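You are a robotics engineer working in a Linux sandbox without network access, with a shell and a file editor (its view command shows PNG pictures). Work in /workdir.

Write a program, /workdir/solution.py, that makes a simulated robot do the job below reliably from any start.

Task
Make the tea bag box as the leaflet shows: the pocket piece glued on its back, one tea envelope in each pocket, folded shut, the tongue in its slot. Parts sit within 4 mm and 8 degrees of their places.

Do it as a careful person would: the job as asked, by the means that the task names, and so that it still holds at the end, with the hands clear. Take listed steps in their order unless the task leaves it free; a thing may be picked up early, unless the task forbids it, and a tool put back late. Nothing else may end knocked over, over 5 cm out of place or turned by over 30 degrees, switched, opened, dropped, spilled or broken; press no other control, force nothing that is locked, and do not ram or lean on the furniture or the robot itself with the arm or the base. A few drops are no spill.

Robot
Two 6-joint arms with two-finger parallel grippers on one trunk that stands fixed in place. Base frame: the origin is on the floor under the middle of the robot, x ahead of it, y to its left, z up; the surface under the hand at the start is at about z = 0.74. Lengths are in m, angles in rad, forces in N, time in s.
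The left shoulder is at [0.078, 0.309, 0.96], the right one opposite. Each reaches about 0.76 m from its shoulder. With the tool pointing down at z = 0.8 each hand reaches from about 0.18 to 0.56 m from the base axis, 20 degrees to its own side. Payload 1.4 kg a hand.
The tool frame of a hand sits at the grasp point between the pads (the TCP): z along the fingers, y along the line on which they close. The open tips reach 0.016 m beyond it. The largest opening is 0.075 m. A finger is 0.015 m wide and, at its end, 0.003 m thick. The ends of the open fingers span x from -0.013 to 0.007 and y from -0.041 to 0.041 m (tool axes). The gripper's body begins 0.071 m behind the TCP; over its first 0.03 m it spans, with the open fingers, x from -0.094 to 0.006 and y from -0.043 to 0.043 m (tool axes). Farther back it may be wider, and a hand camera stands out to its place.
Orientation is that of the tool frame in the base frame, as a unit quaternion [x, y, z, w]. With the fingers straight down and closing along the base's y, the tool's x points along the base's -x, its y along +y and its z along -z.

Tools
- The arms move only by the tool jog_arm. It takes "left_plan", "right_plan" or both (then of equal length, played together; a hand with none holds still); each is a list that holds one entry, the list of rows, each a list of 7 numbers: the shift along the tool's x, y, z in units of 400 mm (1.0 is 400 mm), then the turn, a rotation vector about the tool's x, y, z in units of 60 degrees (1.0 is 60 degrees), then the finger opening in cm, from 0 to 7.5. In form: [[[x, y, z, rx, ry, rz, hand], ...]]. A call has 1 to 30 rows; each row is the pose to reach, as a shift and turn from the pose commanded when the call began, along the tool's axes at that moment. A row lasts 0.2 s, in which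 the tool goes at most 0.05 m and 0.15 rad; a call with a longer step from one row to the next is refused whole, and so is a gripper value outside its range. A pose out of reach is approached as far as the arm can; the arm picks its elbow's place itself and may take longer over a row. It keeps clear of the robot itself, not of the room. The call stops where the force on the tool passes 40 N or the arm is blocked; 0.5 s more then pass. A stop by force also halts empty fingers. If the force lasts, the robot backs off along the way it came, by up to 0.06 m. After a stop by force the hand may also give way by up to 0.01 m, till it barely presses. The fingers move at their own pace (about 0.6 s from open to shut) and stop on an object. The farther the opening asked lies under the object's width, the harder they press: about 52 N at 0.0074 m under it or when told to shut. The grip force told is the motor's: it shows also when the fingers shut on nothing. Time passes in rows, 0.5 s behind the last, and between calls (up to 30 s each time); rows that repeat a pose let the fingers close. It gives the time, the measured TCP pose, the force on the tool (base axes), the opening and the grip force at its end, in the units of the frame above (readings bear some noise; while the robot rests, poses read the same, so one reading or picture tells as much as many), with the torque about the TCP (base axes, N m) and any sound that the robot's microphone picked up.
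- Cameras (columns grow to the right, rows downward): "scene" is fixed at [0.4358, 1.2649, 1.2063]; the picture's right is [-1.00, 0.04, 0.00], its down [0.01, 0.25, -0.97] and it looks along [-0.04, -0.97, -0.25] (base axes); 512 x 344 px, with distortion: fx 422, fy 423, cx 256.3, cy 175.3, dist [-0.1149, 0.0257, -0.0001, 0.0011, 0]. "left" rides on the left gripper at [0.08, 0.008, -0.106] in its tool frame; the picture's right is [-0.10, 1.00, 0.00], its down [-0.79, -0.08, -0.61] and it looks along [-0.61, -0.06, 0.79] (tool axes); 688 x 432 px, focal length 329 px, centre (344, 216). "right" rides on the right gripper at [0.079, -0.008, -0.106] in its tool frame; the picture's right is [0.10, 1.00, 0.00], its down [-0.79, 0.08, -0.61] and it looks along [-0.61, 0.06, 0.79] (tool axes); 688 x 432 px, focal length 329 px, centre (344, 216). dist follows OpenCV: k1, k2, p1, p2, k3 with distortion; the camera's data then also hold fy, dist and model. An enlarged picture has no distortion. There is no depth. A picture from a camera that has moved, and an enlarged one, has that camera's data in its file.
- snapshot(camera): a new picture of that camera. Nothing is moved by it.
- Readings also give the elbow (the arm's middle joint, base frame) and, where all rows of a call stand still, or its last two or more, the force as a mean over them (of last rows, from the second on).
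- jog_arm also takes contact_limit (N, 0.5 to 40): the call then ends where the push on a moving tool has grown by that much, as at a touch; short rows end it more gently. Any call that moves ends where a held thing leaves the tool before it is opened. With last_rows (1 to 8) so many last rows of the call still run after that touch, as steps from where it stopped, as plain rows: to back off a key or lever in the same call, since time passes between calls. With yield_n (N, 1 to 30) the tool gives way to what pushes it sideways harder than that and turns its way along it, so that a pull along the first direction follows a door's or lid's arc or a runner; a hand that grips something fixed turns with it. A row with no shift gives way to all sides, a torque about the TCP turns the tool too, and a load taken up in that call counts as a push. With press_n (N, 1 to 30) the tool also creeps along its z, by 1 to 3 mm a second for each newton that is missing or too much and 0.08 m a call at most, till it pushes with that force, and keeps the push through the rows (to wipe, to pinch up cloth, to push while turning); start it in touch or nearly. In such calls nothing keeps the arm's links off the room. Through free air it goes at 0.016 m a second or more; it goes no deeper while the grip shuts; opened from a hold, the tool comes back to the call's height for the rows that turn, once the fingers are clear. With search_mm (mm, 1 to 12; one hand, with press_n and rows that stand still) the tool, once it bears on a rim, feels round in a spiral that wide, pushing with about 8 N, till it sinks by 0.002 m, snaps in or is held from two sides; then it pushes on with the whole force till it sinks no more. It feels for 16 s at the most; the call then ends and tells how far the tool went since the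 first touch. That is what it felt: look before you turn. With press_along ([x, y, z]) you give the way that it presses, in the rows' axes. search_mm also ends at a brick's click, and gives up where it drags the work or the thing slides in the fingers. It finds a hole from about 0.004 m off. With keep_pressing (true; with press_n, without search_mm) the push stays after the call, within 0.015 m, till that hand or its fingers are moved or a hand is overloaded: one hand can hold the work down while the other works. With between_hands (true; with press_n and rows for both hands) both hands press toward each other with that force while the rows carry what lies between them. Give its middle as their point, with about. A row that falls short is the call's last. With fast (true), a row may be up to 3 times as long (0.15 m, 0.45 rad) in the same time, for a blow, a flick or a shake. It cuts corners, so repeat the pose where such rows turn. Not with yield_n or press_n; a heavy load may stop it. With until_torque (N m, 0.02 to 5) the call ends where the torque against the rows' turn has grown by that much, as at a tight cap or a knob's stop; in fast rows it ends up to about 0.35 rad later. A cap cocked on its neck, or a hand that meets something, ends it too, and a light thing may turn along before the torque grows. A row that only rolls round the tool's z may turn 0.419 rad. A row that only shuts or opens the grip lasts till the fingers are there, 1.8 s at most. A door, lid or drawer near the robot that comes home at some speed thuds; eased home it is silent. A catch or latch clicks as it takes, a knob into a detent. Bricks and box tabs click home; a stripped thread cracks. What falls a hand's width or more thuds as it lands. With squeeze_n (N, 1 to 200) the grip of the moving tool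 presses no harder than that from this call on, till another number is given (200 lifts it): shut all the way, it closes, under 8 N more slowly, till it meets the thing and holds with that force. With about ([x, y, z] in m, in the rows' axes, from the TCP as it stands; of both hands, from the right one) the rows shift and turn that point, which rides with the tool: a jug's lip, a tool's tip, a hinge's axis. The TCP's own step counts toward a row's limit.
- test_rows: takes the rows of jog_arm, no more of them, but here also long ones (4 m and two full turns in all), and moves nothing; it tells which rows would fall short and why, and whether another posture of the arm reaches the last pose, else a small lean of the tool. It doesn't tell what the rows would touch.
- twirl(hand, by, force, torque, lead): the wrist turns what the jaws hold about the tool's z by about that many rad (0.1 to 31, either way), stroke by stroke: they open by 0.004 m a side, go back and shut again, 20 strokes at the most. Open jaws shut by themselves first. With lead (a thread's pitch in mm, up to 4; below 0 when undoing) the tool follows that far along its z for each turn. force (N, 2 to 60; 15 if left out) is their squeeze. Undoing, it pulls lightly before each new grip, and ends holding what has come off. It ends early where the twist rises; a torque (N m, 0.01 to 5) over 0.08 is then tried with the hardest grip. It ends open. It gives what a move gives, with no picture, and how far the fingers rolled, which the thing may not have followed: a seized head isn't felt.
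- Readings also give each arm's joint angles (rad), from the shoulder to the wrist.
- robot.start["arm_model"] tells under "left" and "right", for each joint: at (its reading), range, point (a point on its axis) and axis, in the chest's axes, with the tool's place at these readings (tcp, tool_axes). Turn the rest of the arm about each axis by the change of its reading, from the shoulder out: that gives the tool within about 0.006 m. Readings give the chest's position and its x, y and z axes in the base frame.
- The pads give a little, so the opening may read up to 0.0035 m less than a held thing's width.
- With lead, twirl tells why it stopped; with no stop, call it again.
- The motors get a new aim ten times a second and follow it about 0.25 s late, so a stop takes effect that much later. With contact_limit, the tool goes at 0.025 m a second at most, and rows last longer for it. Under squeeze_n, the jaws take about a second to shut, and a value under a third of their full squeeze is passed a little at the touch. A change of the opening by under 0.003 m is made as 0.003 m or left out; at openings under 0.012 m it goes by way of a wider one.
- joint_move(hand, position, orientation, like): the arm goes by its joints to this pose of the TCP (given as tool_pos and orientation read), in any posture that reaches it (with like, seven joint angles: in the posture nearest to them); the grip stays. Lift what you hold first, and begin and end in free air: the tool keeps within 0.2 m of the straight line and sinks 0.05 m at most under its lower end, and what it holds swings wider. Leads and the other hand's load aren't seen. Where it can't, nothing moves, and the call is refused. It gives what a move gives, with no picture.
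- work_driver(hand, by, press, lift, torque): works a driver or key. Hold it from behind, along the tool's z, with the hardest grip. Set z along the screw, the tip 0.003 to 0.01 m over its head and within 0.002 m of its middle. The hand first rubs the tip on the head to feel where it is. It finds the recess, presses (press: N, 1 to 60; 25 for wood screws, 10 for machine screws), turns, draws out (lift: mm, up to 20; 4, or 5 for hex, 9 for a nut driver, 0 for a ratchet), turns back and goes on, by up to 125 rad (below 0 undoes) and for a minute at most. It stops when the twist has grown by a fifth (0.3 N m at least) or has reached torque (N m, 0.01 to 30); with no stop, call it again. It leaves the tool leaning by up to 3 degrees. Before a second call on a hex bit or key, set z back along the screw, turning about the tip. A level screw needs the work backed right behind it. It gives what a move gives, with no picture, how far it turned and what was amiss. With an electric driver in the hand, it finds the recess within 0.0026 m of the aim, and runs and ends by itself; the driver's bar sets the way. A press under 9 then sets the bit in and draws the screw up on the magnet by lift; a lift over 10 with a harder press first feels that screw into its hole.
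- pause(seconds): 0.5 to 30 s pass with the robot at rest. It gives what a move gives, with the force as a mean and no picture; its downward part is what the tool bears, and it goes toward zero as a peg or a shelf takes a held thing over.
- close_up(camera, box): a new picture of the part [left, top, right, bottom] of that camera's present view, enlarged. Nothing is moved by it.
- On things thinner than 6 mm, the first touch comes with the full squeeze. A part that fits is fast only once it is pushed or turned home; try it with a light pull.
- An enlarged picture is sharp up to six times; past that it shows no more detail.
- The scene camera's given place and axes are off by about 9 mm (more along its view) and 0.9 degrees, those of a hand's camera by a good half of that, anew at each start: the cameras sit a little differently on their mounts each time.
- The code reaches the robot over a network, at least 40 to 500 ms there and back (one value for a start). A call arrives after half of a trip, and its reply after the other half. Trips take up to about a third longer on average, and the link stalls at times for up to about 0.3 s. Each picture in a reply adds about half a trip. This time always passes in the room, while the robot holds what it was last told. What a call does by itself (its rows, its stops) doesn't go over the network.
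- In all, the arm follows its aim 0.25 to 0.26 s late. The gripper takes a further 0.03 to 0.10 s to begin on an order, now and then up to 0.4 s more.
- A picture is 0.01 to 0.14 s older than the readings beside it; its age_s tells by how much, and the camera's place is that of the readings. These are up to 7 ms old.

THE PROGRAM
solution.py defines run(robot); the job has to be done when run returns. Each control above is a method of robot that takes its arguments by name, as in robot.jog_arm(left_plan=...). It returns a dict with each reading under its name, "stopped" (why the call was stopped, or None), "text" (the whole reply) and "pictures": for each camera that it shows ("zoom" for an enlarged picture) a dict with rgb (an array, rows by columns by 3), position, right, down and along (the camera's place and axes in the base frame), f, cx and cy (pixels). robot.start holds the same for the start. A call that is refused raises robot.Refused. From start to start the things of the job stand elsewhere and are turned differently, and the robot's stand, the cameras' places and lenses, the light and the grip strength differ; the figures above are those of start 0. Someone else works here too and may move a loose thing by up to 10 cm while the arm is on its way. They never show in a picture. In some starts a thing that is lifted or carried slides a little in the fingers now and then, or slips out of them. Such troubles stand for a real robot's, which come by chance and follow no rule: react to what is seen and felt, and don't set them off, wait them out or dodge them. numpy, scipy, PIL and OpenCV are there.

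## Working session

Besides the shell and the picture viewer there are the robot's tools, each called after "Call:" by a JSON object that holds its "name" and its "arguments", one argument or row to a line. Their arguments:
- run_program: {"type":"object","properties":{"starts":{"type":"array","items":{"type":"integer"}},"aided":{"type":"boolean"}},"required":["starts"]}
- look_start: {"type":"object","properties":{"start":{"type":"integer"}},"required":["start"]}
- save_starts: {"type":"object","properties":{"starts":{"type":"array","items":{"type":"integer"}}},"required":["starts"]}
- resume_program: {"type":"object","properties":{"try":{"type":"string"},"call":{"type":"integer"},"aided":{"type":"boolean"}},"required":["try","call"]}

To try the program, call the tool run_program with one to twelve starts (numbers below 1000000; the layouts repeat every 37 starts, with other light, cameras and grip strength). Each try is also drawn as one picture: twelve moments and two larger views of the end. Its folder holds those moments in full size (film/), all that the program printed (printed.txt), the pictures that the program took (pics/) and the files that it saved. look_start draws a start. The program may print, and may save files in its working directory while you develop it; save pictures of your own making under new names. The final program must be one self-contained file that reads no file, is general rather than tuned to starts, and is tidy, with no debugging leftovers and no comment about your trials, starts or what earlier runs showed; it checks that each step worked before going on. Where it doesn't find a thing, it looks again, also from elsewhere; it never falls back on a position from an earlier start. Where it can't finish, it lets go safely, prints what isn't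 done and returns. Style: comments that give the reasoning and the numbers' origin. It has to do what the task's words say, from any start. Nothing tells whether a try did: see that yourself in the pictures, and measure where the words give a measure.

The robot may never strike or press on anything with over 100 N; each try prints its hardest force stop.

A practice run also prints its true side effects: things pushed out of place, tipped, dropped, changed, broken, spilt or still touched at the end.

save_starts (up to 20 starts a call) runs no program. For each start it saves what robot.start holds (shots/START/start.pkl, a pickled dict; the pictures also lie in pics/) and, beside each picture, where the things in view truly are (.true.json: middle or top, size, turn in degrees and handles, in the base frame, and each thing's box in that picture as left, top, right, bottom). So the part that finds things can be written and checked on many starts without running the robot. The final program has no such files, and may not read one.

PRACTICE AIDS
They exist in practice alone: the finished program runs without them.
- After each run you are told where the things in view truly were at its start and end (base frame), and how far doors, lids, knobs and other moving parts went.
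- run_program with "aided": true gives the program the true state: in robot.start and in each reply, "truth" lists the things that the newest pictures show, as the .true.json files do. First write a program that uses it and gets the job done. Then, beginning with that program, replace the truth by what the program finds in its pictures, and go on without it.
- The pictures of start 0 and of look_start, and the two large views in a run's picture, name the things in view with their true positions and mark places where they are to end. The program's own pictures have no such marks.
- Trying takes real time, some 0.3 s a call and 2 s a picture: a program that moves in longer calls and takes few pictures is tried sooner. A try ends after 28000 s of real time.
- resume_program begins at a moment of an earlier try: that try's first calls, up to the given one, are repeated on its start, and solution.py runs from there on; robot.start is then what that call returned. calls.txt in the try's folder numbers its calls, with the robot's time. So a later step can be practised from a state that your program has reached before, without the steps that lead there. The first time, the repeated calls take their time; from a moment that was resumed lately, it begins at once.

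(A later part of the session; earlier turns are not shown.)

```bash
cd /workdir && cat src/g_handle.py src/i_box.py src/j_fill.py
```

```text
# ------------------------------------------------------------------------------------------------
# Taking, carrying and laying down. A grip is the tool's pose in the thing's frame.
# ------------------------------------------------------------------------------------------------
# For each thing: its parts with their colours, the squeeze (N; light, since card buckles) and the opening that it gives.
HANDLING = {"piece": ([(PIECE, "card")], 8, 0.0676), "box": ([(BOX, "card")], 8, 0.0676),
            "bottle": ([(BOTTLE, "pale"), (NOZZLE, "green"), (BAND, "green")], 28, 0.0288),
            **{colour: ([(ENVELOPE, colour)], 5, 0.0556) for colour in ORDER}}
PAD_STIFFNESS = 52 / 0.0074     # N for each metre that the opening is asked under a thing's width
SUPPORTS = ("glue board", "holder", "rack", "bars -90", "bars 0", "bars 90")        # what things stand on or in


def grip_at(part, point, yaw, pitch):
    """The pose with these angles at which a part of the tool (TOE, say) is at a point."""
    R = pointing(yaw, pitch)
    return Pose(point - R @ part, R)


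def back(distance):
    return Pose(Z * -distance)


def hinged(point, degrees):
    """A turn about the y axis through a point; positive takes what lies beyond it in +x down."""
    R = about(Y, degrees)
    return Pose(point - R @ point, R)


def dotted(points):
    """Points all over the block round a thing, for telling whether it is clear of other things."""
    low, high = points.min(0), points.max(0)
    axes = [np.linspace(a, b, int((b - a) / 0.03) + 2) for a, b in zip(low, high)]
    return np.stack(np.meshgrid(*axes), -1).reshape(-1, 3)


class Hands(Bench):
    def __init__(self, robot):
        super().__init__(robot)
        self.held = {}      # the name of each thing in a hand: (the hand, its pose in the tool's frame)
        self.pictured = {}  # and the picture in which that was measured
        self.taken_from = None      # where the last of them lay

    def clear_of(self, points, without):
        """How far points are from all other things, and from the table's near and right-hand edges."""
        inside = points[:, :2] - (self.edge, self.room.blocks["rack"][0].p[1] - 0.3)
        return min(inside.min(), self.room.gap(np.c_[points, np.zeros(len(points))], ("table", *without)))

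    def grip_ease(self, arm, name, pose, grip):
        tool, near = pose @ grip, () if pose.R[2, 2] > 0.7 and name != "bottle" else SUPPORTS
        return self.room.ease(arm, [tool, tool @ back(0.06), tool.shifted(Z * 0.04)], (name, "table", *near), 0.075)

    def approach(self, arm, name, grips, gap):
        """Bring the open hand up to a thing, looking on the way, since it may have been moved. The hand
        stops short by gap of the first of the grips that is within easy reach. Returns that grip."""
        arm.opening = 7.5
        for _ in range(4):
            grip = first_good(grips, lambda g: self.grip_ease(arm, name, self.where[name], g), f"take the {name}")
            self.room.travel(arm, self.where[name] @ grip @ back(0.06))
            if self.sight(self.look(arm), name) < 0.01:
                break
        else:
            raise Trouble(f"the {name} does not keep its place")
        for _ in range(4):
            arm.creep(self.where[name] @ grip @ back(gap), step=0.02)
            arm.settle()
            if self.sight(self.look(arm), name) > 0.015:
                raise Trouble(f"the {name} has been moved")
            miss = arm.pose.inv() @ self.where[name] @ grip @ back(gap)
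            if abs(miss.p[1]) < 0.001 and np.linalg.norm(miss.p) < 0.003:
                break
        return grip

    def lies_flat(self, name):
        return self.where[name].R[2, 2] > 0.7

    def take(self, arm, name, grips):
        """Take a thing by one of these grips and lift it clear."""
        if name in ORDER and self.lies_flat(name):
            # It is only 5 mm thick, so the open fingers feel for the table on either side of it.
            grip = self.approach(arm, name, grips, 0.02)
            arm.creep((self.where[name] @ grip).shifted(Z * 0.004), step=0.008)
            arm.settle()
            if not arm.press(2, 0.012):
                raise Trouble("the fingers have not met the table")
            note("  table at", (arm.pose @ TOE)[2] / MM, arm.force)  # DEV
            arm.go(arm.goal.shifted(Z * -0.001))
        else:
            grip = self.approach(arm, name, grips, 0.035)
            arm.creep(self.where[name] @ grip, step=0.011)
        self.close_on(arm, name)
        arm.go(arm.goal.shifted(Z * 0.03), step=0.009)

    def close_on(self, arm, name):
        """The limit on the squeeze is passed at the touch, enough to dent card. So the opening that is asked for
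        is itself only as narrow as gives 5 N more than the limit."""
        _, squeeze, width = HANDLING[name]
        arm.fingers(100 * (width - (squeeze + 5) / PAD_STIFFNESS), squeeze_n=squeeze)
        note("  shut on", name, arm.width, arm.squeeze, arm.force)  # DEV
        if not arm.gripping or abs(arm.width - width) > 0.004:
            raise Trouble(f"the fingers have missed the {name}")
        held, self.taken_from = arm.pose.inv() @ self.where[name], self.where[name]
        self.held[name] = (arm.hand, held.shifted(-Y * held.p[1]))      # the fingers have centred it
        self.put(name, None)
        self.pictured.pop(name, None)
        arm.load = held @ dotted(self.whole(name))

    def marks(self, name):
        return [(shape, BOX.folded(self.angles) if shape is BOX else shape.points, colour) for shape, colour in HANDLING[name][0]]

    def whole(self, name):
        return np.concatenate([points for _, points, _ in self.marks(name)])

    def has_slid(self, name, view):
        """Whether a held thing sits otherwise than when it was last measured."""
        hand, held = self.held[name]
        arm, (shape, points, _) = self.arms[hand], self.marks(name)[0]
        if not arm.gripping:
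            raise Trouble(f"the {name} has slipped out")
        return name not in self.pictured or not unmoved(self.pictured[name], view, view.silhouette(shape, held @ points, arm.mount()))

    def check_held(self, name, view=None):
        """Measure how a thing sits in the fingers now. Returns how far it has slid."""
        hand, before = self.held[name]
        arm, points = self.arms[hand], self.whole(name)
        view = view or self.look(arm)
        if not self.has_slid(name, view):
            return 0.0
        held, share = locate_held(view, self.marks(name), before)
        note("  held", name, share, held, held.minus(before)[:3] / MM, np.degrees(held.minus(before)[3:]))  # DEV
        if share < 0.4:
            raise Trouble(f"the {name} is not to be made out in the hand")
        self.held[name], self.pictured[name], arm.load = (hand, held), view, held @ dotted(points)
        return np.linalg.norm(held @ points - before @ points, axis=1).max()

    def past(self, view, name):
        """A picture with a held thing left out."""
        for shape, points, _ in self.marks(name):
            view = view.without(shape, self.held[name][1] @ points, view.arm.mount())
        return view

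    def look_past(self, name, other):
        """One picture for both a held thing and what it is brought to. Returns how far either was off."""
        view = self.look(self.arms[self.held[name][0]])
        slid = self.check_held(name, view)
        return max(slid, self.sight(self.past(view, name), other))

    def tool_for(self, name, pose):
        """The tool's pose that puts the held thing at a pose."""
        return pose @ self.held[name][1].inv()

    def let_go(self, name, pose, rise=0.06):
        """Open, note the thing at this pose and draw the hand back along its fingers."""
        arm = self.arms[self.held.pop(name)[0]]
        arm.fingers(7.5)
        arm.load = np.zeros((0, 3))
        self.put(name, pose)
        for away in (arm.goal @ back(rise), arm.goal.shifted(Z * rise), arm.goal @ back(rise / 2)):
            if arm.room(away) > 0:
                arm.go(away, step=0.012)
                break

    def lay_down(self, name, aim, taker, next_grips):
        """Lay a held thing on its back, on a free spot near aim where the taker can take it again by
        one of next_grips. If it was taken upright, the wrist can seldom turn the whole right angle, so
        the thing is set aslant on its lower edge and pressed flat, turning between the pads."""
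        hand, held = self.held[name]
        arm, points = self.arms[hand], self.whole(name)
        edge, footprint = np.array([points[:, 0].max(), 0, points[:, 2].min()]), dotted(points)
        pads = TIP - Z * 0.009

        def way(flat, tilt):
            """The tool keeps its angle while the pads go down in an arc; they stop above the table."""
            start = self.tool_for(name, flat @ hinged(edge, tilt))
            arc = [start.shifted(self.tool_for(name, flat @ hinged(edge, t)) @ pads - start @ pads)
                   for t in np.linspace(tilt, 0, 4)]
            return [p.shifted(Z * max(0, TABLE + 0.002 - (p @ np.array([TOE, HEEL]))[:, 2].min())) for p in arc]

        def ease(option):
            flat, tilt = option
            poses = way(flat, tilt)
            least = self.room.ease(arm, [poses[-1], poses[0], poses[0].shifted(Z * 0.03), poses[-1] @ back(0.05)], ("table",), 0.075)
            return least if least < 0.15 else min(least, max(self.grip_ease(taker, name, flat, grip) for grip in next_grips))

        spots = [Pose((x, y, TABLE - edge[2]), about(Z, yaw)) for x, y, yaw in
                 np.random.default_rng(0).uniform((0.24, aim[1] - 0.3, -180), (0.5, aim[1] + 0.3, 180), (2500, 3))]
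        spots = [p for p in spots if self.clear_of(p @ footprint, ()) > 0.012]
        options = sorted(((p, tilt) for p in spots for tilt in (5, 10, 25, 40, 50, 58, 66)),
                         key=lambda o: np.linalg.norm(o[0].p[:2] - aim) + 0.003 * o[1])
        load, arm.load = arm.load, np.zeros((0, 3))
        try:
            flat, tilt = first_good(options, ease, f"lay the {name} down")
        finally:
            arm.load = load
        note("  lay", flat, tilt)  # DEV
        self.room.travel(arm, way(flat, tilt)[0].shifted(Z * 0.03))
        self.check_held(name)
        arm.go(*way(flat, tilt), step=0.006)
        self.let_go(name, flat)
        self.sight(self.look(arm), name)

    def lay_ready(self, name, aim, taker, next_grips, standing_grips, lying_grips):
        """See to it that a thing lies where the taker can take it by one of next_grips."""
        def ease(arm, grips):
            return max(self.grip_ease(arm, name, self.where[name], grip) for grip in grips)

        if name not in self.held:
            if self.lies_flat(name) and ease(taker, next_grips) > 0.3:
                return
            grips = lying_grips if self.lies_flat(name) else standing_grips
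            arm = taker if ease(taker, grips) > 0.15 else self.room.other(taker)
            self.park(self.room.other(arm))
            self.take(arm, name, grips)
        arm = self.arms[self.held[name][0]]
        self.lay_down(name, aim, taker, next_grips)
        if arm is not taker:
            self.park(arm)


# ------------------------------------------------------------------------------------------------
# Carrying the box by its pocket piece. No finger gets under a wing that lies flat, so each wing is
# first raised a little by tipping the box over that wing's crease. A crease keeps about 0.55 of
# what it is bent beyond 10 degrees.
# ------------------------------------------------------------------------------------------------
def tipped(pose, crease, degrees):
    """The box tipped over one of the back panel's two creases, which stays 1 mm over the table."""
    u, way = CREASES[crease]
    return pose.shifted(Z * 0.001) @ hinged(vec(u, 0, -CARD), way * degrees)


class Carrier(Gluer):
    @property
    def middle(self):
        """The y halfway between the two boards."""
        return (self.room.blocks["glue board"][0].p[1] + self.room.blocks["rack"][0].p[1]) / 2

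    def places(self, ease=lambda pose: 1.0, yaws=((-180, 180),)):
        """Poses in which the box lies clear of everything else and that have about the greatest ease, for
        some ranges of its heading. Each round of the search draws new poses round the best ones so far."""
        rng, footprint, everything = np.random.default_rng(1), dotted(BOX.folded(self.angles)), []

        def rated(draw):
            pose = Pose((*draw[:2], TABLE + CARD * MM), about(Z, draw[2]))
            clear = self.clear_of(pose @ footprint, ("box",)) / 0.012
            return min(clear, ease(pose), 1.5) if clear > 0 else clear - 10, draw, pose

        for low, high in yaws:
            low, high = (0.24, self.middle - 0.14, low), (0.5, self.middle + 0.14, high)
            found = [rated(draw) for draw in rng.uniform(low, high, (400, 3))]
            for spread in (1, 0.6, 0.35, 0.2):
                best = [draw for _, draw, _ in sorted(found, key=lambda entry: -entry[0])[:8]]
                found += [rated(draw) for draw in np.clip(rng.normal(best * 8, np.array((0.03, 0.03, 15)) * spread), low, high)]
            everything += found
        everything.sort(key=lambda entry: -entry[0])
        note("  places", everything[0][0])  # DEV
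        return [pose for value, _, pose in everything if value > max(0.15, 0.75 * min(everything[0][0], 1.3))]

    def holds(self, poses, among=None, least=0.7):
        """The pairs (hand, number of the grip) with which the box can be held in all of these poses."""
        def ease(arm, grip):
            return min(self.room.ease(arm, [p @ grip for p in poses[1:]], ("box", "table"), 0.075), self.grip_ease(arm, "box", poses[0], grip))

        among = among or [(hand, k) for hand in self.arms for k in range(len(TOP_GRIPS))]
        return [(hand, k) for hand, k in among if ease(self.arms[hand], TOP_GRIPS[k]) > least]

    def take_box_to(self, ways, regrip=True):
        """Take the box and stand it at the first pose of the first of these ways (lists of poses)
        that a hand can follow; if need be, it is put down and taken anew. Returns that way."""
        now = self.holds([self.where["box"]], least=0.8) or self.holds([self.where["box"]], least=0.2)
        if not now:
            raise Trouble("the box is out of reach")
        way, holds = next(((w, h) for w in ways for h in [self.holds(w, now)] if h), (None, None))
        if way is None:
            later = list({hold for w in ways[:60] for hold in self.holds(w)})
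            if not later or not regrip:
                raise Trouble("there is no place for the box")
            self.set_down(self.take_box_to([[p] for p in self.places() if self.holds([p], later, 1)], False)[0])
            return self.take_box_to(ways, False)
        arm, grip = self.arms[holds[0][0]], TOP_GRIPS[holds[0][1]]
        note("  box", holds, way[0])  # DEV
        self.park(self.room.other(arm))
        self.take(arm, "box", [grip])
        if self.angles[TOP] < 5:
            self.check_bond(arm)
        self.carry_box(way[0])
        return way

    def check_bond(self, arm):
        """When the piece is first lifted, the blank has to come up with it."""
        held, lying = self.held["box"][1], self.taken_from
        view = self.look(arm).without(PIECE, held @ PIECE.points, arm.mount())
        stays, comes = (locate([view], BLANK, "card", pose, UNMOVED)[1] for pose in (lying, arm.pose @ held))
        note("  bond", stays, comes)  # DEV
        if stays > max(comes + 0.1, 0.7):
            self.glued, self.dabbed, self.held["piece"] = False, {}, self.held.pop("box")
            arm.load = held @ dotted(PIECE.points)
            self.put("box", lying)
            raise Trouble("the glue has not held")

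    def carry_box(self, pose):
        arm = self.arms[self.held["box"][0]]
        self.room.travel(arm, self.tool_for("box", pose.shifted(Z * 0.02)), step=0.02)
        self.check_held("box")
        arm.creep(self.tool_for("box", pose.shifted(Z * 0.001)), step=0.01)

    def set_down(self, pose):
        arm = self.arms[self.held["box"][0]]
        self.let_go("box", pose)
        self.sight(self.look(arm), "box")

    def tip_box(self, pose, crease, degrees):
        arm = self.arms[self.held["box"][0]]
        path = [self.tool_for("box", tipped(pose, crease, a)) for a in np.linspace(0, degrees, 9)]
        arm.go(*path, step=0.008)
        note("  tipped", tr(*HING, "envelope"), arm.force)  # DEV
        self.robot.pause(seconds=2)
        arm.go(*path[::-1], step=0.008)
        self.angles[crease] = max(self.angles[crease], 0.55 * (degrees - 10))
        self.pictured.pop("box", None)

    def measure_creases(self, view, slack=5):
        pose, angles, share = locate_box([view], self.where["box"], self.angles, UNMOVED, slack)
        note("  creases", share, pose, angles, tr(*HING))  # DEV
        if share < 0.5:
            raise Trouble("the box is not to be made out")
        self.angles = angles
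        self.put("box", pose)


# ------------------------------------------------------------------------------------------------
# Steps 3 to 5: an envelope goes into each pocket.
# ------------------------------------------------------------------------------------------------
# In the rack an envelope is taken by its side edges from the label's side. Held so, the fingers would
# reach under it, so it is laid down and taken again at its tail, by the fingers' lowest corner.
RACK_GRIPS = [grip_at(vec(-3, 0, 9), vec(-22, 0, 0), 180, pitch - 90) for pitch in (40, 35, 30, 25, 18, 10, 0, -8)]
TAIL_GRIP = grip_at(TOE, vec(-30, 0, -2.2), 0, 36)
FLAT_GRIPS = [grip_at(TOE, vec(-8 if yaw == 0 else 8, 0, -2.2), yaw, pitch) for pitch in (10, 25, 0) for yaw in (0, 180)]


def entering(pocket, u, lift, dip):
    """An envelope's pose in the box's frame: the lower edge of its nose at u, lift (mm) over the
    pocket's floor, and its nose down by dip degrees."""
    R = about(Y, dip)
    return Pose(vec(u, 0, LEDGES[pocket][1] + lift) - R @ vec(34, 0, -2.5), R)


def way_in(pocket):
    """Aslant onto the ledge before the pocket's mouth, which forgives 3 mm along the way, and along the
    floor, until the fingers are 2 mm from the side walls."""
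    mouth = MOUTHS[pocket]
    return [entering(pocket, mouth - 12, 6.8, 9), entering(pocket, mouth + 2, -0.5, 9),
            entering(pocket, mouth + 6, 0, 7), entering(pocket, (9, 10.5, 13)[pocket], 0.8, 5)]


class Filler(Carrier):
    def filling_ease(self, box):
        return self.room.ease(self.right, [box @ way_in(k)[i] @ TAIL_GRIP for k in (0, 2) for i in (0, -1)], ("box", "table"), 0.075)

    def present_box(self):
        """Leave the box with its mouths toward the right hand and its top wing raised by about 12 degrees."""
        tilt = 0 if self.angles[TOP] > 8 else 32
        if not tilt and self.filling_ease(self.where["box"]) > 0.4:
            return
        places = sorted(self.places(self.filling_ease, [(0, 110)]),
                        key=lambda p: np.linalg.norm(p.p[:2] - (0.34, self.middle)) + abs(p.yaw - 70) / 600)
        pose = self.take_box_to([[p, tipped(p, TOP, tilt)] for p in places])[0]
        arm = self.arms[self.held["box"][0]]
        if tilt:
            self.tip_box(pose, TOP, tilt)
        self.set_down(pose)
        self.measure_creases(self.close_look(arm, "box"))
        self.park(self.left)

    def fill(self, name):
        if name not in self.held:
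            self.present_box()
        self.lay_ready(name, (self.where["box"] @ vec(-60, -110, 0))[:2], self.right, [TAIL_GRIP], RACK_GRIPS, FLAT_GRIPS)
        self.present_box()
        self.take(self.right, name, [TAIL_GRIP])
        self.check_held(name)
        self.insert(name)

    def over_roof(self, view, name):
        """Whether an envelope's colour shows on its pocket's roof, beside the notch."""
        pocket = ORDER.index(name)
        roof = np.array([vec(MOUTHS[pocket] + 3.5, side * v, ROOFS[pocket]) for v in range(20, 25) for side in (-1, 1)])
        share = sample(view.mask(name), view.pixels(self.where["box"] @ roof), 0).mean()
        note("  roof", name, share)  # DEV
        return share > 0.5

    def push_in(self, name, way):
        """The box is light and is pushed along by up to 10 mm, so the envelope is moved on until a picture shows it inside."""
        arm = self.right
        arm.creep(*(self.tool_for(name, self.where["box"] @ pose) for pose in way), step=0.003)
        for _ in range(3):
            view = self.look(arm)
            past = self.past(view, name)
            self.put("box", max((locate([past], BOX, "card", self.where["box"] @ Pose(vec(u, 0, 0)), UNMOVED, points=self.whole("box"))
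                                 for u in (0, 5, 10)), key=lambda entry: entry[1])[0])
            self.sight(past, "box")
            depth = (self.where["box"].inv() @ arm.pose @ self.held[name][1] @ vec(34, 0, 0))[0] / MM - MOUTHS[ORDER.index(name)]
            note("  depth", depth, tr("envelope", "box"))  # DEV
            if self.over_roof(view, name):
                break
            if depth > 6:
                return
            arm.creep(self.tool_for(name, self.where["box"] @ way[-1]), step=0.003)
        raise Trouble(f"the {name} envelope has not gone into its pocket")

    def insert(self, name):
        """The side walls leave the envelope 3 mm on either side, so it is lined up while it is over them."""
        arm, pocket = self.right, ORDER.index(name)
        way, held = way_in(pocket), self.held[name][1]
        self.hover(name, "box", lambda: self.where["box"] @ way[0], (((37 - LEDGES[pocket][1]) * MM, 0.0013), (0.0, 0.002)))
        note(tr("envelope", "box"))  # DEV
        if np.linalg.norm(self.held[name][1].minus(held)[3:]) > 0.2:
            raise Trouble(f"the {name} envelope has turned in the fingers")
        try:
            self.push_in(name, way)
        except Trouble:
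            arm.creep(*(self.tool_for(name, self.where["box"] @ pose) for pose in way[-2::-1]), step=0.008)
            raise
        self.let_go(name, None)
        note(tr("envelope", "box"))  # DEV
```

```bash
cd /workdir && cat src/f_survey.py
```

```text
# ------------------------------------------------------------------------------------------------
# Finding the things, and calibrating the arms on the flat blank.
# ------------------------------------------------------------------------------------------------
UPRIGHT = about(Y, 90)          # x down, and z (the inside, or the label) level
BOARD_TOP = TABLE + 0.008
# How each thing can stand or lie: its shape and its pose, apart from its place and heading.
STANCES = {
    "box": [(BLANK, Pose(Z * (TABLE + CARD * MM)))],
    "piece": [(PIECE, Pose(Z * (BOARD_TOP + 0.0445), UPRIGHT)), (PIECE, Pose(Z * TABLE))],
    "bottle": [(HOLSTERED, Pose(Z * (BOARD_TOP + 0.012)))],
    "hole": [(HOLE, Pose(Z * (BOARD_TOP + 0.012)))],
    **{colour: [(RACKED, Pose(Z * (BOARD_TOP + 0.034), UPRIGHT)), (ENVELOPE, Pose(Z * (TABLE + 0.0025)))]
       for colour in ORDER}}
COLOURS = {"box": "card", "piece": "card", "bottle": "pale", "hole": "dark", **{colour: colour for colour in ORDER}}


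BLANK_ENDS = [np.array([(u, v, 0) for v in range(-30, 31, 10)]) * MM for u in (-116, FRONT_END)]
BLANK_MARKS = np.array([(u, v, 0) for u in (-116, 25, FRONT_END) for v in (-40, 40)]) * MM


def facing(point, R, distance):
    """The pose with these axes at which the hand's camera has the point at some distance, in the
    upper middle of its picture (22 degrees off the fingers' line), where the fingers hide nothing."""
    return Pose(point - R @ (vec(80, 0, -106) + distance * np.array([-0.375, 0, 0.927])), R)


class Bench:
    """The two arms, the room, and where each thing was last seen."""

    def __init__(self, robot):
        self.robot = robot
        self.arms = {hand: Arm(robot, hand) for hand in ("left", "right")}
        self.left, self.right = self.arms["left"], self.arms["right"]
        self.room = Room(self.arms)
        self.where = {}
        self.angles = FLAT.copy()       # the creases' angles, degrees
        self.glued = False
        self.edge = None                # the x of the table's near edge

    def stance(self, name, pose):
        """The shape that a thing shows in a pose, and the pose set exactly upright or flat."""
        shape, stance = max(STANCES[name], key=lambda entry: entry[1].R[2] @ pose.R[2])
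        return shape, Pose((*pose.p[:2], stance.p[2]), about(Z, heading(pose.R[:, 1]) - 90) @ stance.R)

    def model(self, name, pose):
        """The shape that a thing shows in a pose, and its points."""
        if name == "box":
            shape = BOX if self.glued else BLANK
            return shape, shape.folded(self.angles)
        shape = self.stance(name, pose)[0]
        return shape, shape.points

    def put(self, name, pose):
        """Note where a thing is; None if it is in a hand or has become part of the box."""
        if name in ORDER and pose is not None and pose.R[0, 2] > 0.5:
            pose = pose @ Pose(R=about(X, 180))         # in the rack, the labels face the robot
        self.where[name] = pose
        self.room.blocks.pop(name, None)
        if pose is not None:
            self.room.blocks[name] = block(pose, self.model(name, pose)[1])

    def screened(self, view):
        """A view with the other arm left out."""
        other = self.room.other(view.arm)
        corners = np.array([(x, y, z) for x in (-1, 1) for y in (-1, 1) for z in (-1, 1)]) * 0.85
        for ball in other.balls(other.q)[0]:
            view.hide(ball[:3] + corners * ball[3])
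        near = np.sign((other.pose.inv() @ view.camera.p)[1])
        for side in (near,) if len(other.load) else (1, -1):      # the far finger is behind what the hand holds
            view.hide(other.pose @ finger_points(side, other.width), None, 4)
        return view

    def look(self, arm):
        return self.screened(arm.look())

    def enlarge(self, view, points, camera=None):
        """A close-up of some points of a view, at most six times enlarged."""
        size, pixels = np.array(view.hidden.shape[::-1]), view.pixels(points, camera)
        half = size / 2 * np.clip(np.max((np.ptp(pixels, axis=0) + 16) / size), 1 / 6, 1)
        middle = np.clip((pixels.min(0) + pixels.max(0)) / 2, half, size - half)
        reply = self.robot.close_up(camera=view.arm.hand, box=[int(n) for n in np.r_[middle - half, middle + half]])
        return self.screened(View(view.arm, reply["pictures"]["zoom"], view))

    def park(self, arm):
        """Up and to the arm's own side, with the fingers down."""
        self.room.travel(arm, Pose((0.26, np.sign(arm.chain.base[1]) * 0.39, 0.98), pointing(0, 10)))

    def plausible(self, name, p):
        """Whether a thing can be at p. At first the glue board is on the blank's left and the rack on
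        its right; later nothing is behind the leaflet's foot, whose drawings would pass for parts."""
        if "far side" in self.room.blocks:
            return 0.15 < p[0] < self.room.blocks["far side"][0].p[0] - self.room.blocks["far side"][1][0] - 0.04 and abs(p[1]) < 0.6
        if name == "box" or "box" not in self.where:
            return name == "box" and 0.2 < p[0] < 0.65 and abs(p[1]) < 0.28
        dx, dy = (p - self.where["box"].p)[:2]
        if name == "bottle":
            return "piece" in self.where and 0.06 < np.linalg.norm((p - self.where["piece"].p)[:2]) < 0.25 and -0.1 < dx < 0.2 and 0.14 < dy < 0.42
        return abs(dx) < 0.2 and 0.13 < (dy if name == "piece" else -dy) < 0.42

    def spot(self, view, name, stances=None):
        """(score, pose) of the best match for a thing anywhere in a picture; the score is 0 if none."""
        colour, best = COLOURS[name], (0.0, None)
        mask = view.mask(colour)
        if name == "box" or name in ORDER:             # white labels and the flap's white lining
            mask |= view.mask("white") & cv2.dilate(mask, np.ones((15, 15), np.uint8))
        for _, stance in stances or STANCES[name]:
            shape, points = self.model(name, stance)
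            turns = [0] if name in ("bottle", "hole") else range(0, 180 if name in ORDER else 360, 10)
            tried = []
            for overlap, pose in search(view, shape, points, mask, [stance], turns, lambda p: self.plausible(name, p)):
                if overlap < 0.4 or len(tried) == 4:
                    break
                if any(np.linalg.norm(pose.minus(p) * (20, 20, 20, 1, 1, 1)) < 0.6 for p in tried):
                    continue
                tried.append(pose)
                pose, share = locate([view], shape, colour, pose, ROUGHLY_ON_TABLE, points=points)
                if name != "box" or self.right_way_round(view, pose):
                    score = share * min(1, overlap / 0.7) * min(1, 0.2 + view.shown(pose @ points))
                    best = max(best, (score, pose), key=lambda entry: entry[0])
        return best

    def right_way_round(self, view, pose):
        """The blank's two ends look much alike in outline, but the flap's inside is mostly white."""
        lining = np.array([(u, v, 0) for u in range(-110, -90, 2) for v in range(-30, 31, 2)]) * MM
        lining = pose @ panel_frames(self.angles)[FLAP + 1] @ lining
        white = sample(view.mask("white"), view.pixels(lining), 0).mean()
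        return white > 0.2 * max(view.shown(lining), 0.4) or (self.glued and view.shown(lining) < 0.4)

    def survey_poses(self, arm):
        """Views of the whole table from high up, the likeliest first."""
        side = np.sign(arm.chain.base[1])
        return [Pose((x, side * y, z), pointing(side * yaw, pitch)) for x, y, z, yaw, pitch in (
            (0.28, 0.17, 0.98, 0, 0), (0.34, 0.27, 1.0, 0, 10), (0.25, 0.26, 1.0, -40, -5),
            (0.36, 0.15, 1.0, 35, 5), (0.4, 0.2, 1.02, -20, 20))]

    def find(self, names, arms, untouched=False):
        """Look over the table until each of the named things has been seen well, and then closely at doubtful matches."""
        best = {name: (0.0, None) for name in names}

        def examine(view):
            for name in [name for name in names if best[name][0] < 0.85]:
                best[name] = max(best[name], self.spot(view, name, STANCES[name][:1] if untouched else None), key=lambda entry: entry[0])
                note("  spot", view.arm.hand, name, *best[name])  # DEV
                if best[name][0] > 0.3:
                    self.put(name, best[name][1])

        for k, arm in itertools.product(range(5), arms):
            if any(score < 0.7 for score, _ in best.values()):
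                with contextlib.suppress(Trouble):
                    self.room.travel(arm, self.survey_poses(arm)[k])
                    examine(self.look(arm))
        for name, arm in itertools.product(names, arms):
            if 0.3 < best[name][0] < 0.6:
                with contextlib.suppress(Trouble):
                    examine(self.close_look(arm, name))
        for name, (score, _) in best.items():
            if score <= 0.45:
                raise Trouble(f"the {name} is not to be seen")

    def sight(self, view, name):
        """Bring a thing's pose up to date from a picture; returns how far it was from where it was thought."""
        before = self.where[name]
        shape, points = self.model(name, before)
        pose, share = locate([view], shape, COLOURS[name], self.stance(name, before)[1], points=points)
        for u in (-30, 30, -60, 60) if name == "box" else ():
            if share < 0.9:             # its long sides fit even if it has been moved along them
                other, fits = locate([view], shape, "card", self.stance(name, before)[1] @ Pose(vec(u, 0, 0)), points=points)
                if fits > share + 0.1:
                    pose, share = other, fits
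        if np.linalg.norm(pose.p - before.p) < 0.008 and share > 0.5:
            # It has not been moved, so what this picture leaves open is to stay as it was.
            pose, share = max((pose, share - 0.1), locate([view], shape, COLOURS[name], self.stance(name, before)[1], UNMOVED, points=points),
                              key=lambda entry: entry[1])
        elif share < 0.7:
            score, found = self.spot(view, name)
            if score > max(share, 0.5):
                shape, points = self.model(name, found)
                pose, share = locate([view], shape, COLOURS[name], self.stance(name, found)[1], points=points)
        note("  sight", name, share, pose, pose.minus(before)[:3] / MM)  # DEV
        if share < 0.5:
            raise Trouble(f"the {name} is not where it was")
        self.put(name, pose)
        return np.linalg.norm(self.where[name] @ points - before @ points, axis=1).mean()

    def close_look(self, arm, name):
        """A picture of a thing from close by."""
        points = self.where[name] @ self.model(name, self.where[name])[1]
        middle, beside = (points.min(0) + points.max(0)) / 2, self.room.beside(arm)
        ahead = heading(middle - arm.chain.base)
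        poses = [facing(middle, pointing(ahead + yaw, pitch), distance)
                 for distance in (0.24, 0.28) for yaw in (0, -30, 30, -60, 60) for pitch in (10, 25, 40)]
        self.room.travel(arm, first_good(poses, lambda p: self.room.ease(arm, [p], beside=beside) / 1.5, f"look at the {name}"))
        return self.look(arm)

    def find_bottle(self):
        """The bottle is pale and hard to pick out from afar, so it is first looked at where it should be."""
        self.put("bottle", self.where["bottle"] or self.where["hole"])
        try:
            self.sight(self.close_look(self.left, "bottle"), "bottle")
        except Trouble:
            self.find(["bottle"], [self.left])

    def survey(self):
        """Raise the hands, find the blank, calibrate on it, and then find everything else."""
        for arm in self.arms.values():
            arm.opening = 7.5
            arm.go(arm.pose.shifted(Z * np.clip(0.95 - arm.pose.p[2], 0.001, 0.15)))
        self.find(["box"], [self.left, self.right])
        # Until they have been seen, the things on the boards are given all the space they can be in.
        x, y, _ = self.where["box"].p
        self.room.blocks.update({"left side": block(Pose(), [(0.2, y + 0.11, 0.7), (1.0, 0.8, 0.87)]),
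                                 "right side": block(Pose(), [(0.2, y - 0.11, 0.7), (1.0, -0.8, 0.82)]),
                                 "middle": block(Pose(), [(0.2, -0.8, 0.7), (1.0, 0.8, 0.76)]),
                                 "leaflet": block(Pose((x + 0.17, y, TABLE), about(Y, 25)), [(0, -0.4, 0), (0.3, 0.4, 0.3)])})
        self.calibrate()
        self.find(["piece"], [self.left], True)
        self.put("bottle", Pose((*(self.where["piece"] @ vec(0, 0, -124.6))[:2], BOARD_TOP + 0.012)))      # behind the piece
        self.find_bottle()
        self.find(ORDER, [self.right], True)
        del self.room.blocks["right side"], self.room.blocks["middle"]
        self.note_boards()

    def note_boards(self):
        """The boards (300 x 120 mm) lie under their things. The leaflet's stand (420 mm wide, leaning
        back) and the tea things are behind and beside them; all of that space is left alone."""
        where, blocks = self.where, self.room.blocks
        bottle, far, near = where["bottle"].p, where["green"].p, where["yellow"].p
        glue = Pose((*bottle[:2], TABLE), about(Z, heading(bottle - where["piece"] @ vec(0, 0, 18))))
        rack = Pose((*(far + near)[:2] / 2, TABLE), about(Z, heading(far - near)))
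        blocks["holder"] = block(glue, [vec(-22, -22, 0), vec(22, 22, 50)])
        glue = glue @ Pose(vec(-85, 0, 0))
        blocks["glue board"], blocks["rack"] = block(glue, BOARD.points), block(rack, BOARD.points)
        for u in (-90, 0, 90):
            blocks[f"bars {u}"] = block(rack, [vec(u - 10, -36, 0), vec(u + 10, 36, 26)])
        x, y = (glue.p + rack.p)[:2] / 2
        blocks["leaflet"] = block(Pose((x + 0.17, y - 0.07, TABLE), about(Y, 25)), [(0, -0.25, 0), (0.3, 0.25, 0.3)])
        blocks["far side"] = block(Pose(), [(x + 0.23, -0.7, 0.7), (1.0, 0.8, 0.9)])
        blocks["left side"] = block(Pose(), [(0.2, glue.p[1] + 0.13, 0.7), (1.0, 0.8, 0.80)])

    def views_of_blank(self, arm, count):
        """[(view, the pixels of the blank's marks)], in postures that differ as much as they can. Both ends of
        the blank have to show, and the first view leaves the widest margin round it."""
        beside, view, found, taken = self.room.beside(arm), self.look(arm), [], []
        for k in range(count + 4):
            if k < 2:
                blank, margin = self.where["box"], 18 if k else 45
                corners = blank @ (np.array([(u, v, 0) for u in (-124 - margin, 173 + margin)
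                                             for v in (-40 - margin, 0, 40 + margin)]) * MM)
                poses = [facing(blank @ vec(u, v, 0), pointing(yaw, pitch, roll), distance) for u, v, yaw, pitch, roll, distance
                         in np.random.default_rng(0).uniform((-50, -40, -150, -45, -50, 0.19), (100, 40, 150, 50, 50, 0.35), (2500, 6))]
                # From behind x = 0.18 the plate under the arms would be in the way.
                poses = [p for p in poses if (p @ arm.mount()).p[0] > 0.18 and arm.room(p) > 0.15]
                shown = np.array([view.shown(corners, p @ arm.mount()) for p in poses])
                poses = [(s, p) for s, p in zip(shown, poses)
                         if s > 0.6 and self.room.ease(arm, [p], beside=beside) > 1.5]
                if not poses:
                    raise Trouble(f"the {arm.hand} hand has no room to look at the blank")
                shown, joints = np.array([s for s, _ in poses]), np.array([arm.joints_for(p) for _, p in poses])
            if taken:
                apart = np.linalg.norm((joints[:, None] - taken) * (2, 1.5, 1.5, 1, 1, 0.5), axis=2).min(1)
                choice = np.argmax(apart * shown ** 3)
            else:
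                choice = np.argmax(shown - 0.2 * np.array([p.R[2, 2] for _, p in poses]))
            taken.append(joints[choice])
            try:
                self.room.travel(arm, poses[choice][1])
            except Trouble:
                continue
            view = self.look(arm)
            score, pose = self.spot(view, "box")
            if score > 0.5:
                pose, share = locate([view], BLANK, "card", pose, (0.02, 0.02, 0.02, 0.05, 0.05, 0.1))
                if k == 0:
                    self.put("box", self.stance("box", pose)[1])
                if share > 0.8 and min(view.shown(pose @ end) for end in BLANK_ENDS) > 0.4:
                    found.append((view, view.pixels(pose @ BLANK_MARKS)))
            note("  view", arm.hand, len(poses), shown[choice], score, pose, len(found))  # DEV
            if len(found) == count:
                break
        if len(found) < count - 3:
            raise Trouble("the blank is not where it was seen")
        return found

    def fit_errors(self, seen):
        """Fit both arms' errors and the blank's place to the blank's corners in many pictures, and to
        the fingertips, which show how the cameras sit on the hands."""
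        blank, n = self.where["box"], len(ERROR_SPREAD)
        part = {self.left: slice(0, n), self.right: slice(n, 2 * n)}
        tips = [(views[0], fingertips(views)) for views in ([view for view, _ in seen if view.arm is arm] for arm in part)]
        spread = np.r_[ERROR_SPREAD, ERROR_SPREAD, 0.03, 0.03, 0.1]

        def blank_at(x):
            return Pose((*(blank.p[:2] + x[-3:-1]), TABLE + CARD * MM), about(Z, blank.yaw + np.degrees(x[-1])))

        def misses(x):
            """In units of their scatter: 1 px for the corners, since the joints have play."""
            result = [view.pixels(blank_at(x) @ BLANK_MARKS, view.arm.camera(view.q, x[part[view.arm]])) - pixels
                      for view, pixels in seen]
            for view, pixels in tips:
                a, b = view.pixels([apex(-1, view.opening), apex(1, view.opening)], view.arm.mount(x[part[view.arm]])) - pixels
                result.append(np.r_[(a + b) / 0.3, (a - b) / 0.5])
            return result

        x = np.zeros(len(spread))
        for loss in ("linear", "soft_l1"):
            x = spread * least_squares(lambda s: np.concatenate([m.ravel() for m in misses(s * spread)] + [s]),
                                       x / spread, loss=loss, f_scale=2, max_nfev=6).x
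        scatter = [np.sqrt(np.mean(m ** 2)) for m in misses(x)[:len(seen)]]
        note("calibrated", blank_at(x), np.percentile(scatter, (50, 80, 100)), *misses(x)[len(seen):])  # DEV
        if np.percentile(scatter, 85) > 3:
            raise Trouble("the pictures of the blank do not agree")
        for arm in part:
            arm.error = x[part[arm]]
            arm.goal = arm.tool(arm.command - arm.trim)
            note("  ", arm.hand, np.degrees(arm.error[:6]), arm.error[6:11] / MM, arm.error[11:14] / MM, np.degrees(arm.error[14:17]), arm.error[17:] / MM)  # DEV
        self.put("box", blank_at(x))

    def find_edge(self, views):
        """The table's near edge runs along y, and the floor beyond it is darker and less red than the wood."""
        xs = np.arange(0.1, 0.45, 0.002)
        points = np.stack(np.meshgrid(xs, np.arange(-0.3, 0.3, 0.01), TABLE, indexing="ij"), -1).reshape(-1, 3)
        rise, count = 0, 100
        for view in views:
            red = np.where(view.hidden, np.nan, np.clip(view.colours[..., 0] - view.colours[..., 2], -0.7, -0.1))
            red = sample(red, view.pixels(points), np.nan).reshape(len(xs), -1)
            rise, count = rise + np.nansum(red[4:] - red[:-4], 1), count + np.isfinite(red[4:] + red[:-4]).sum(1)
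        self.edge = xs[2 + np.argmax(rise / count)]
        note("  edge", self.edge, np.sort(rise / count)[[-1, -12]])  # DEV

    def calibrate(self):
        seen = []
        for arm in (self.right, self.left):
            self.park(self.room.other(arm))
            seen += self.views_of_blank(arm, 12)
        self.fit_errors(seen)
        self.find_edge([view for view, _ in seen])
```

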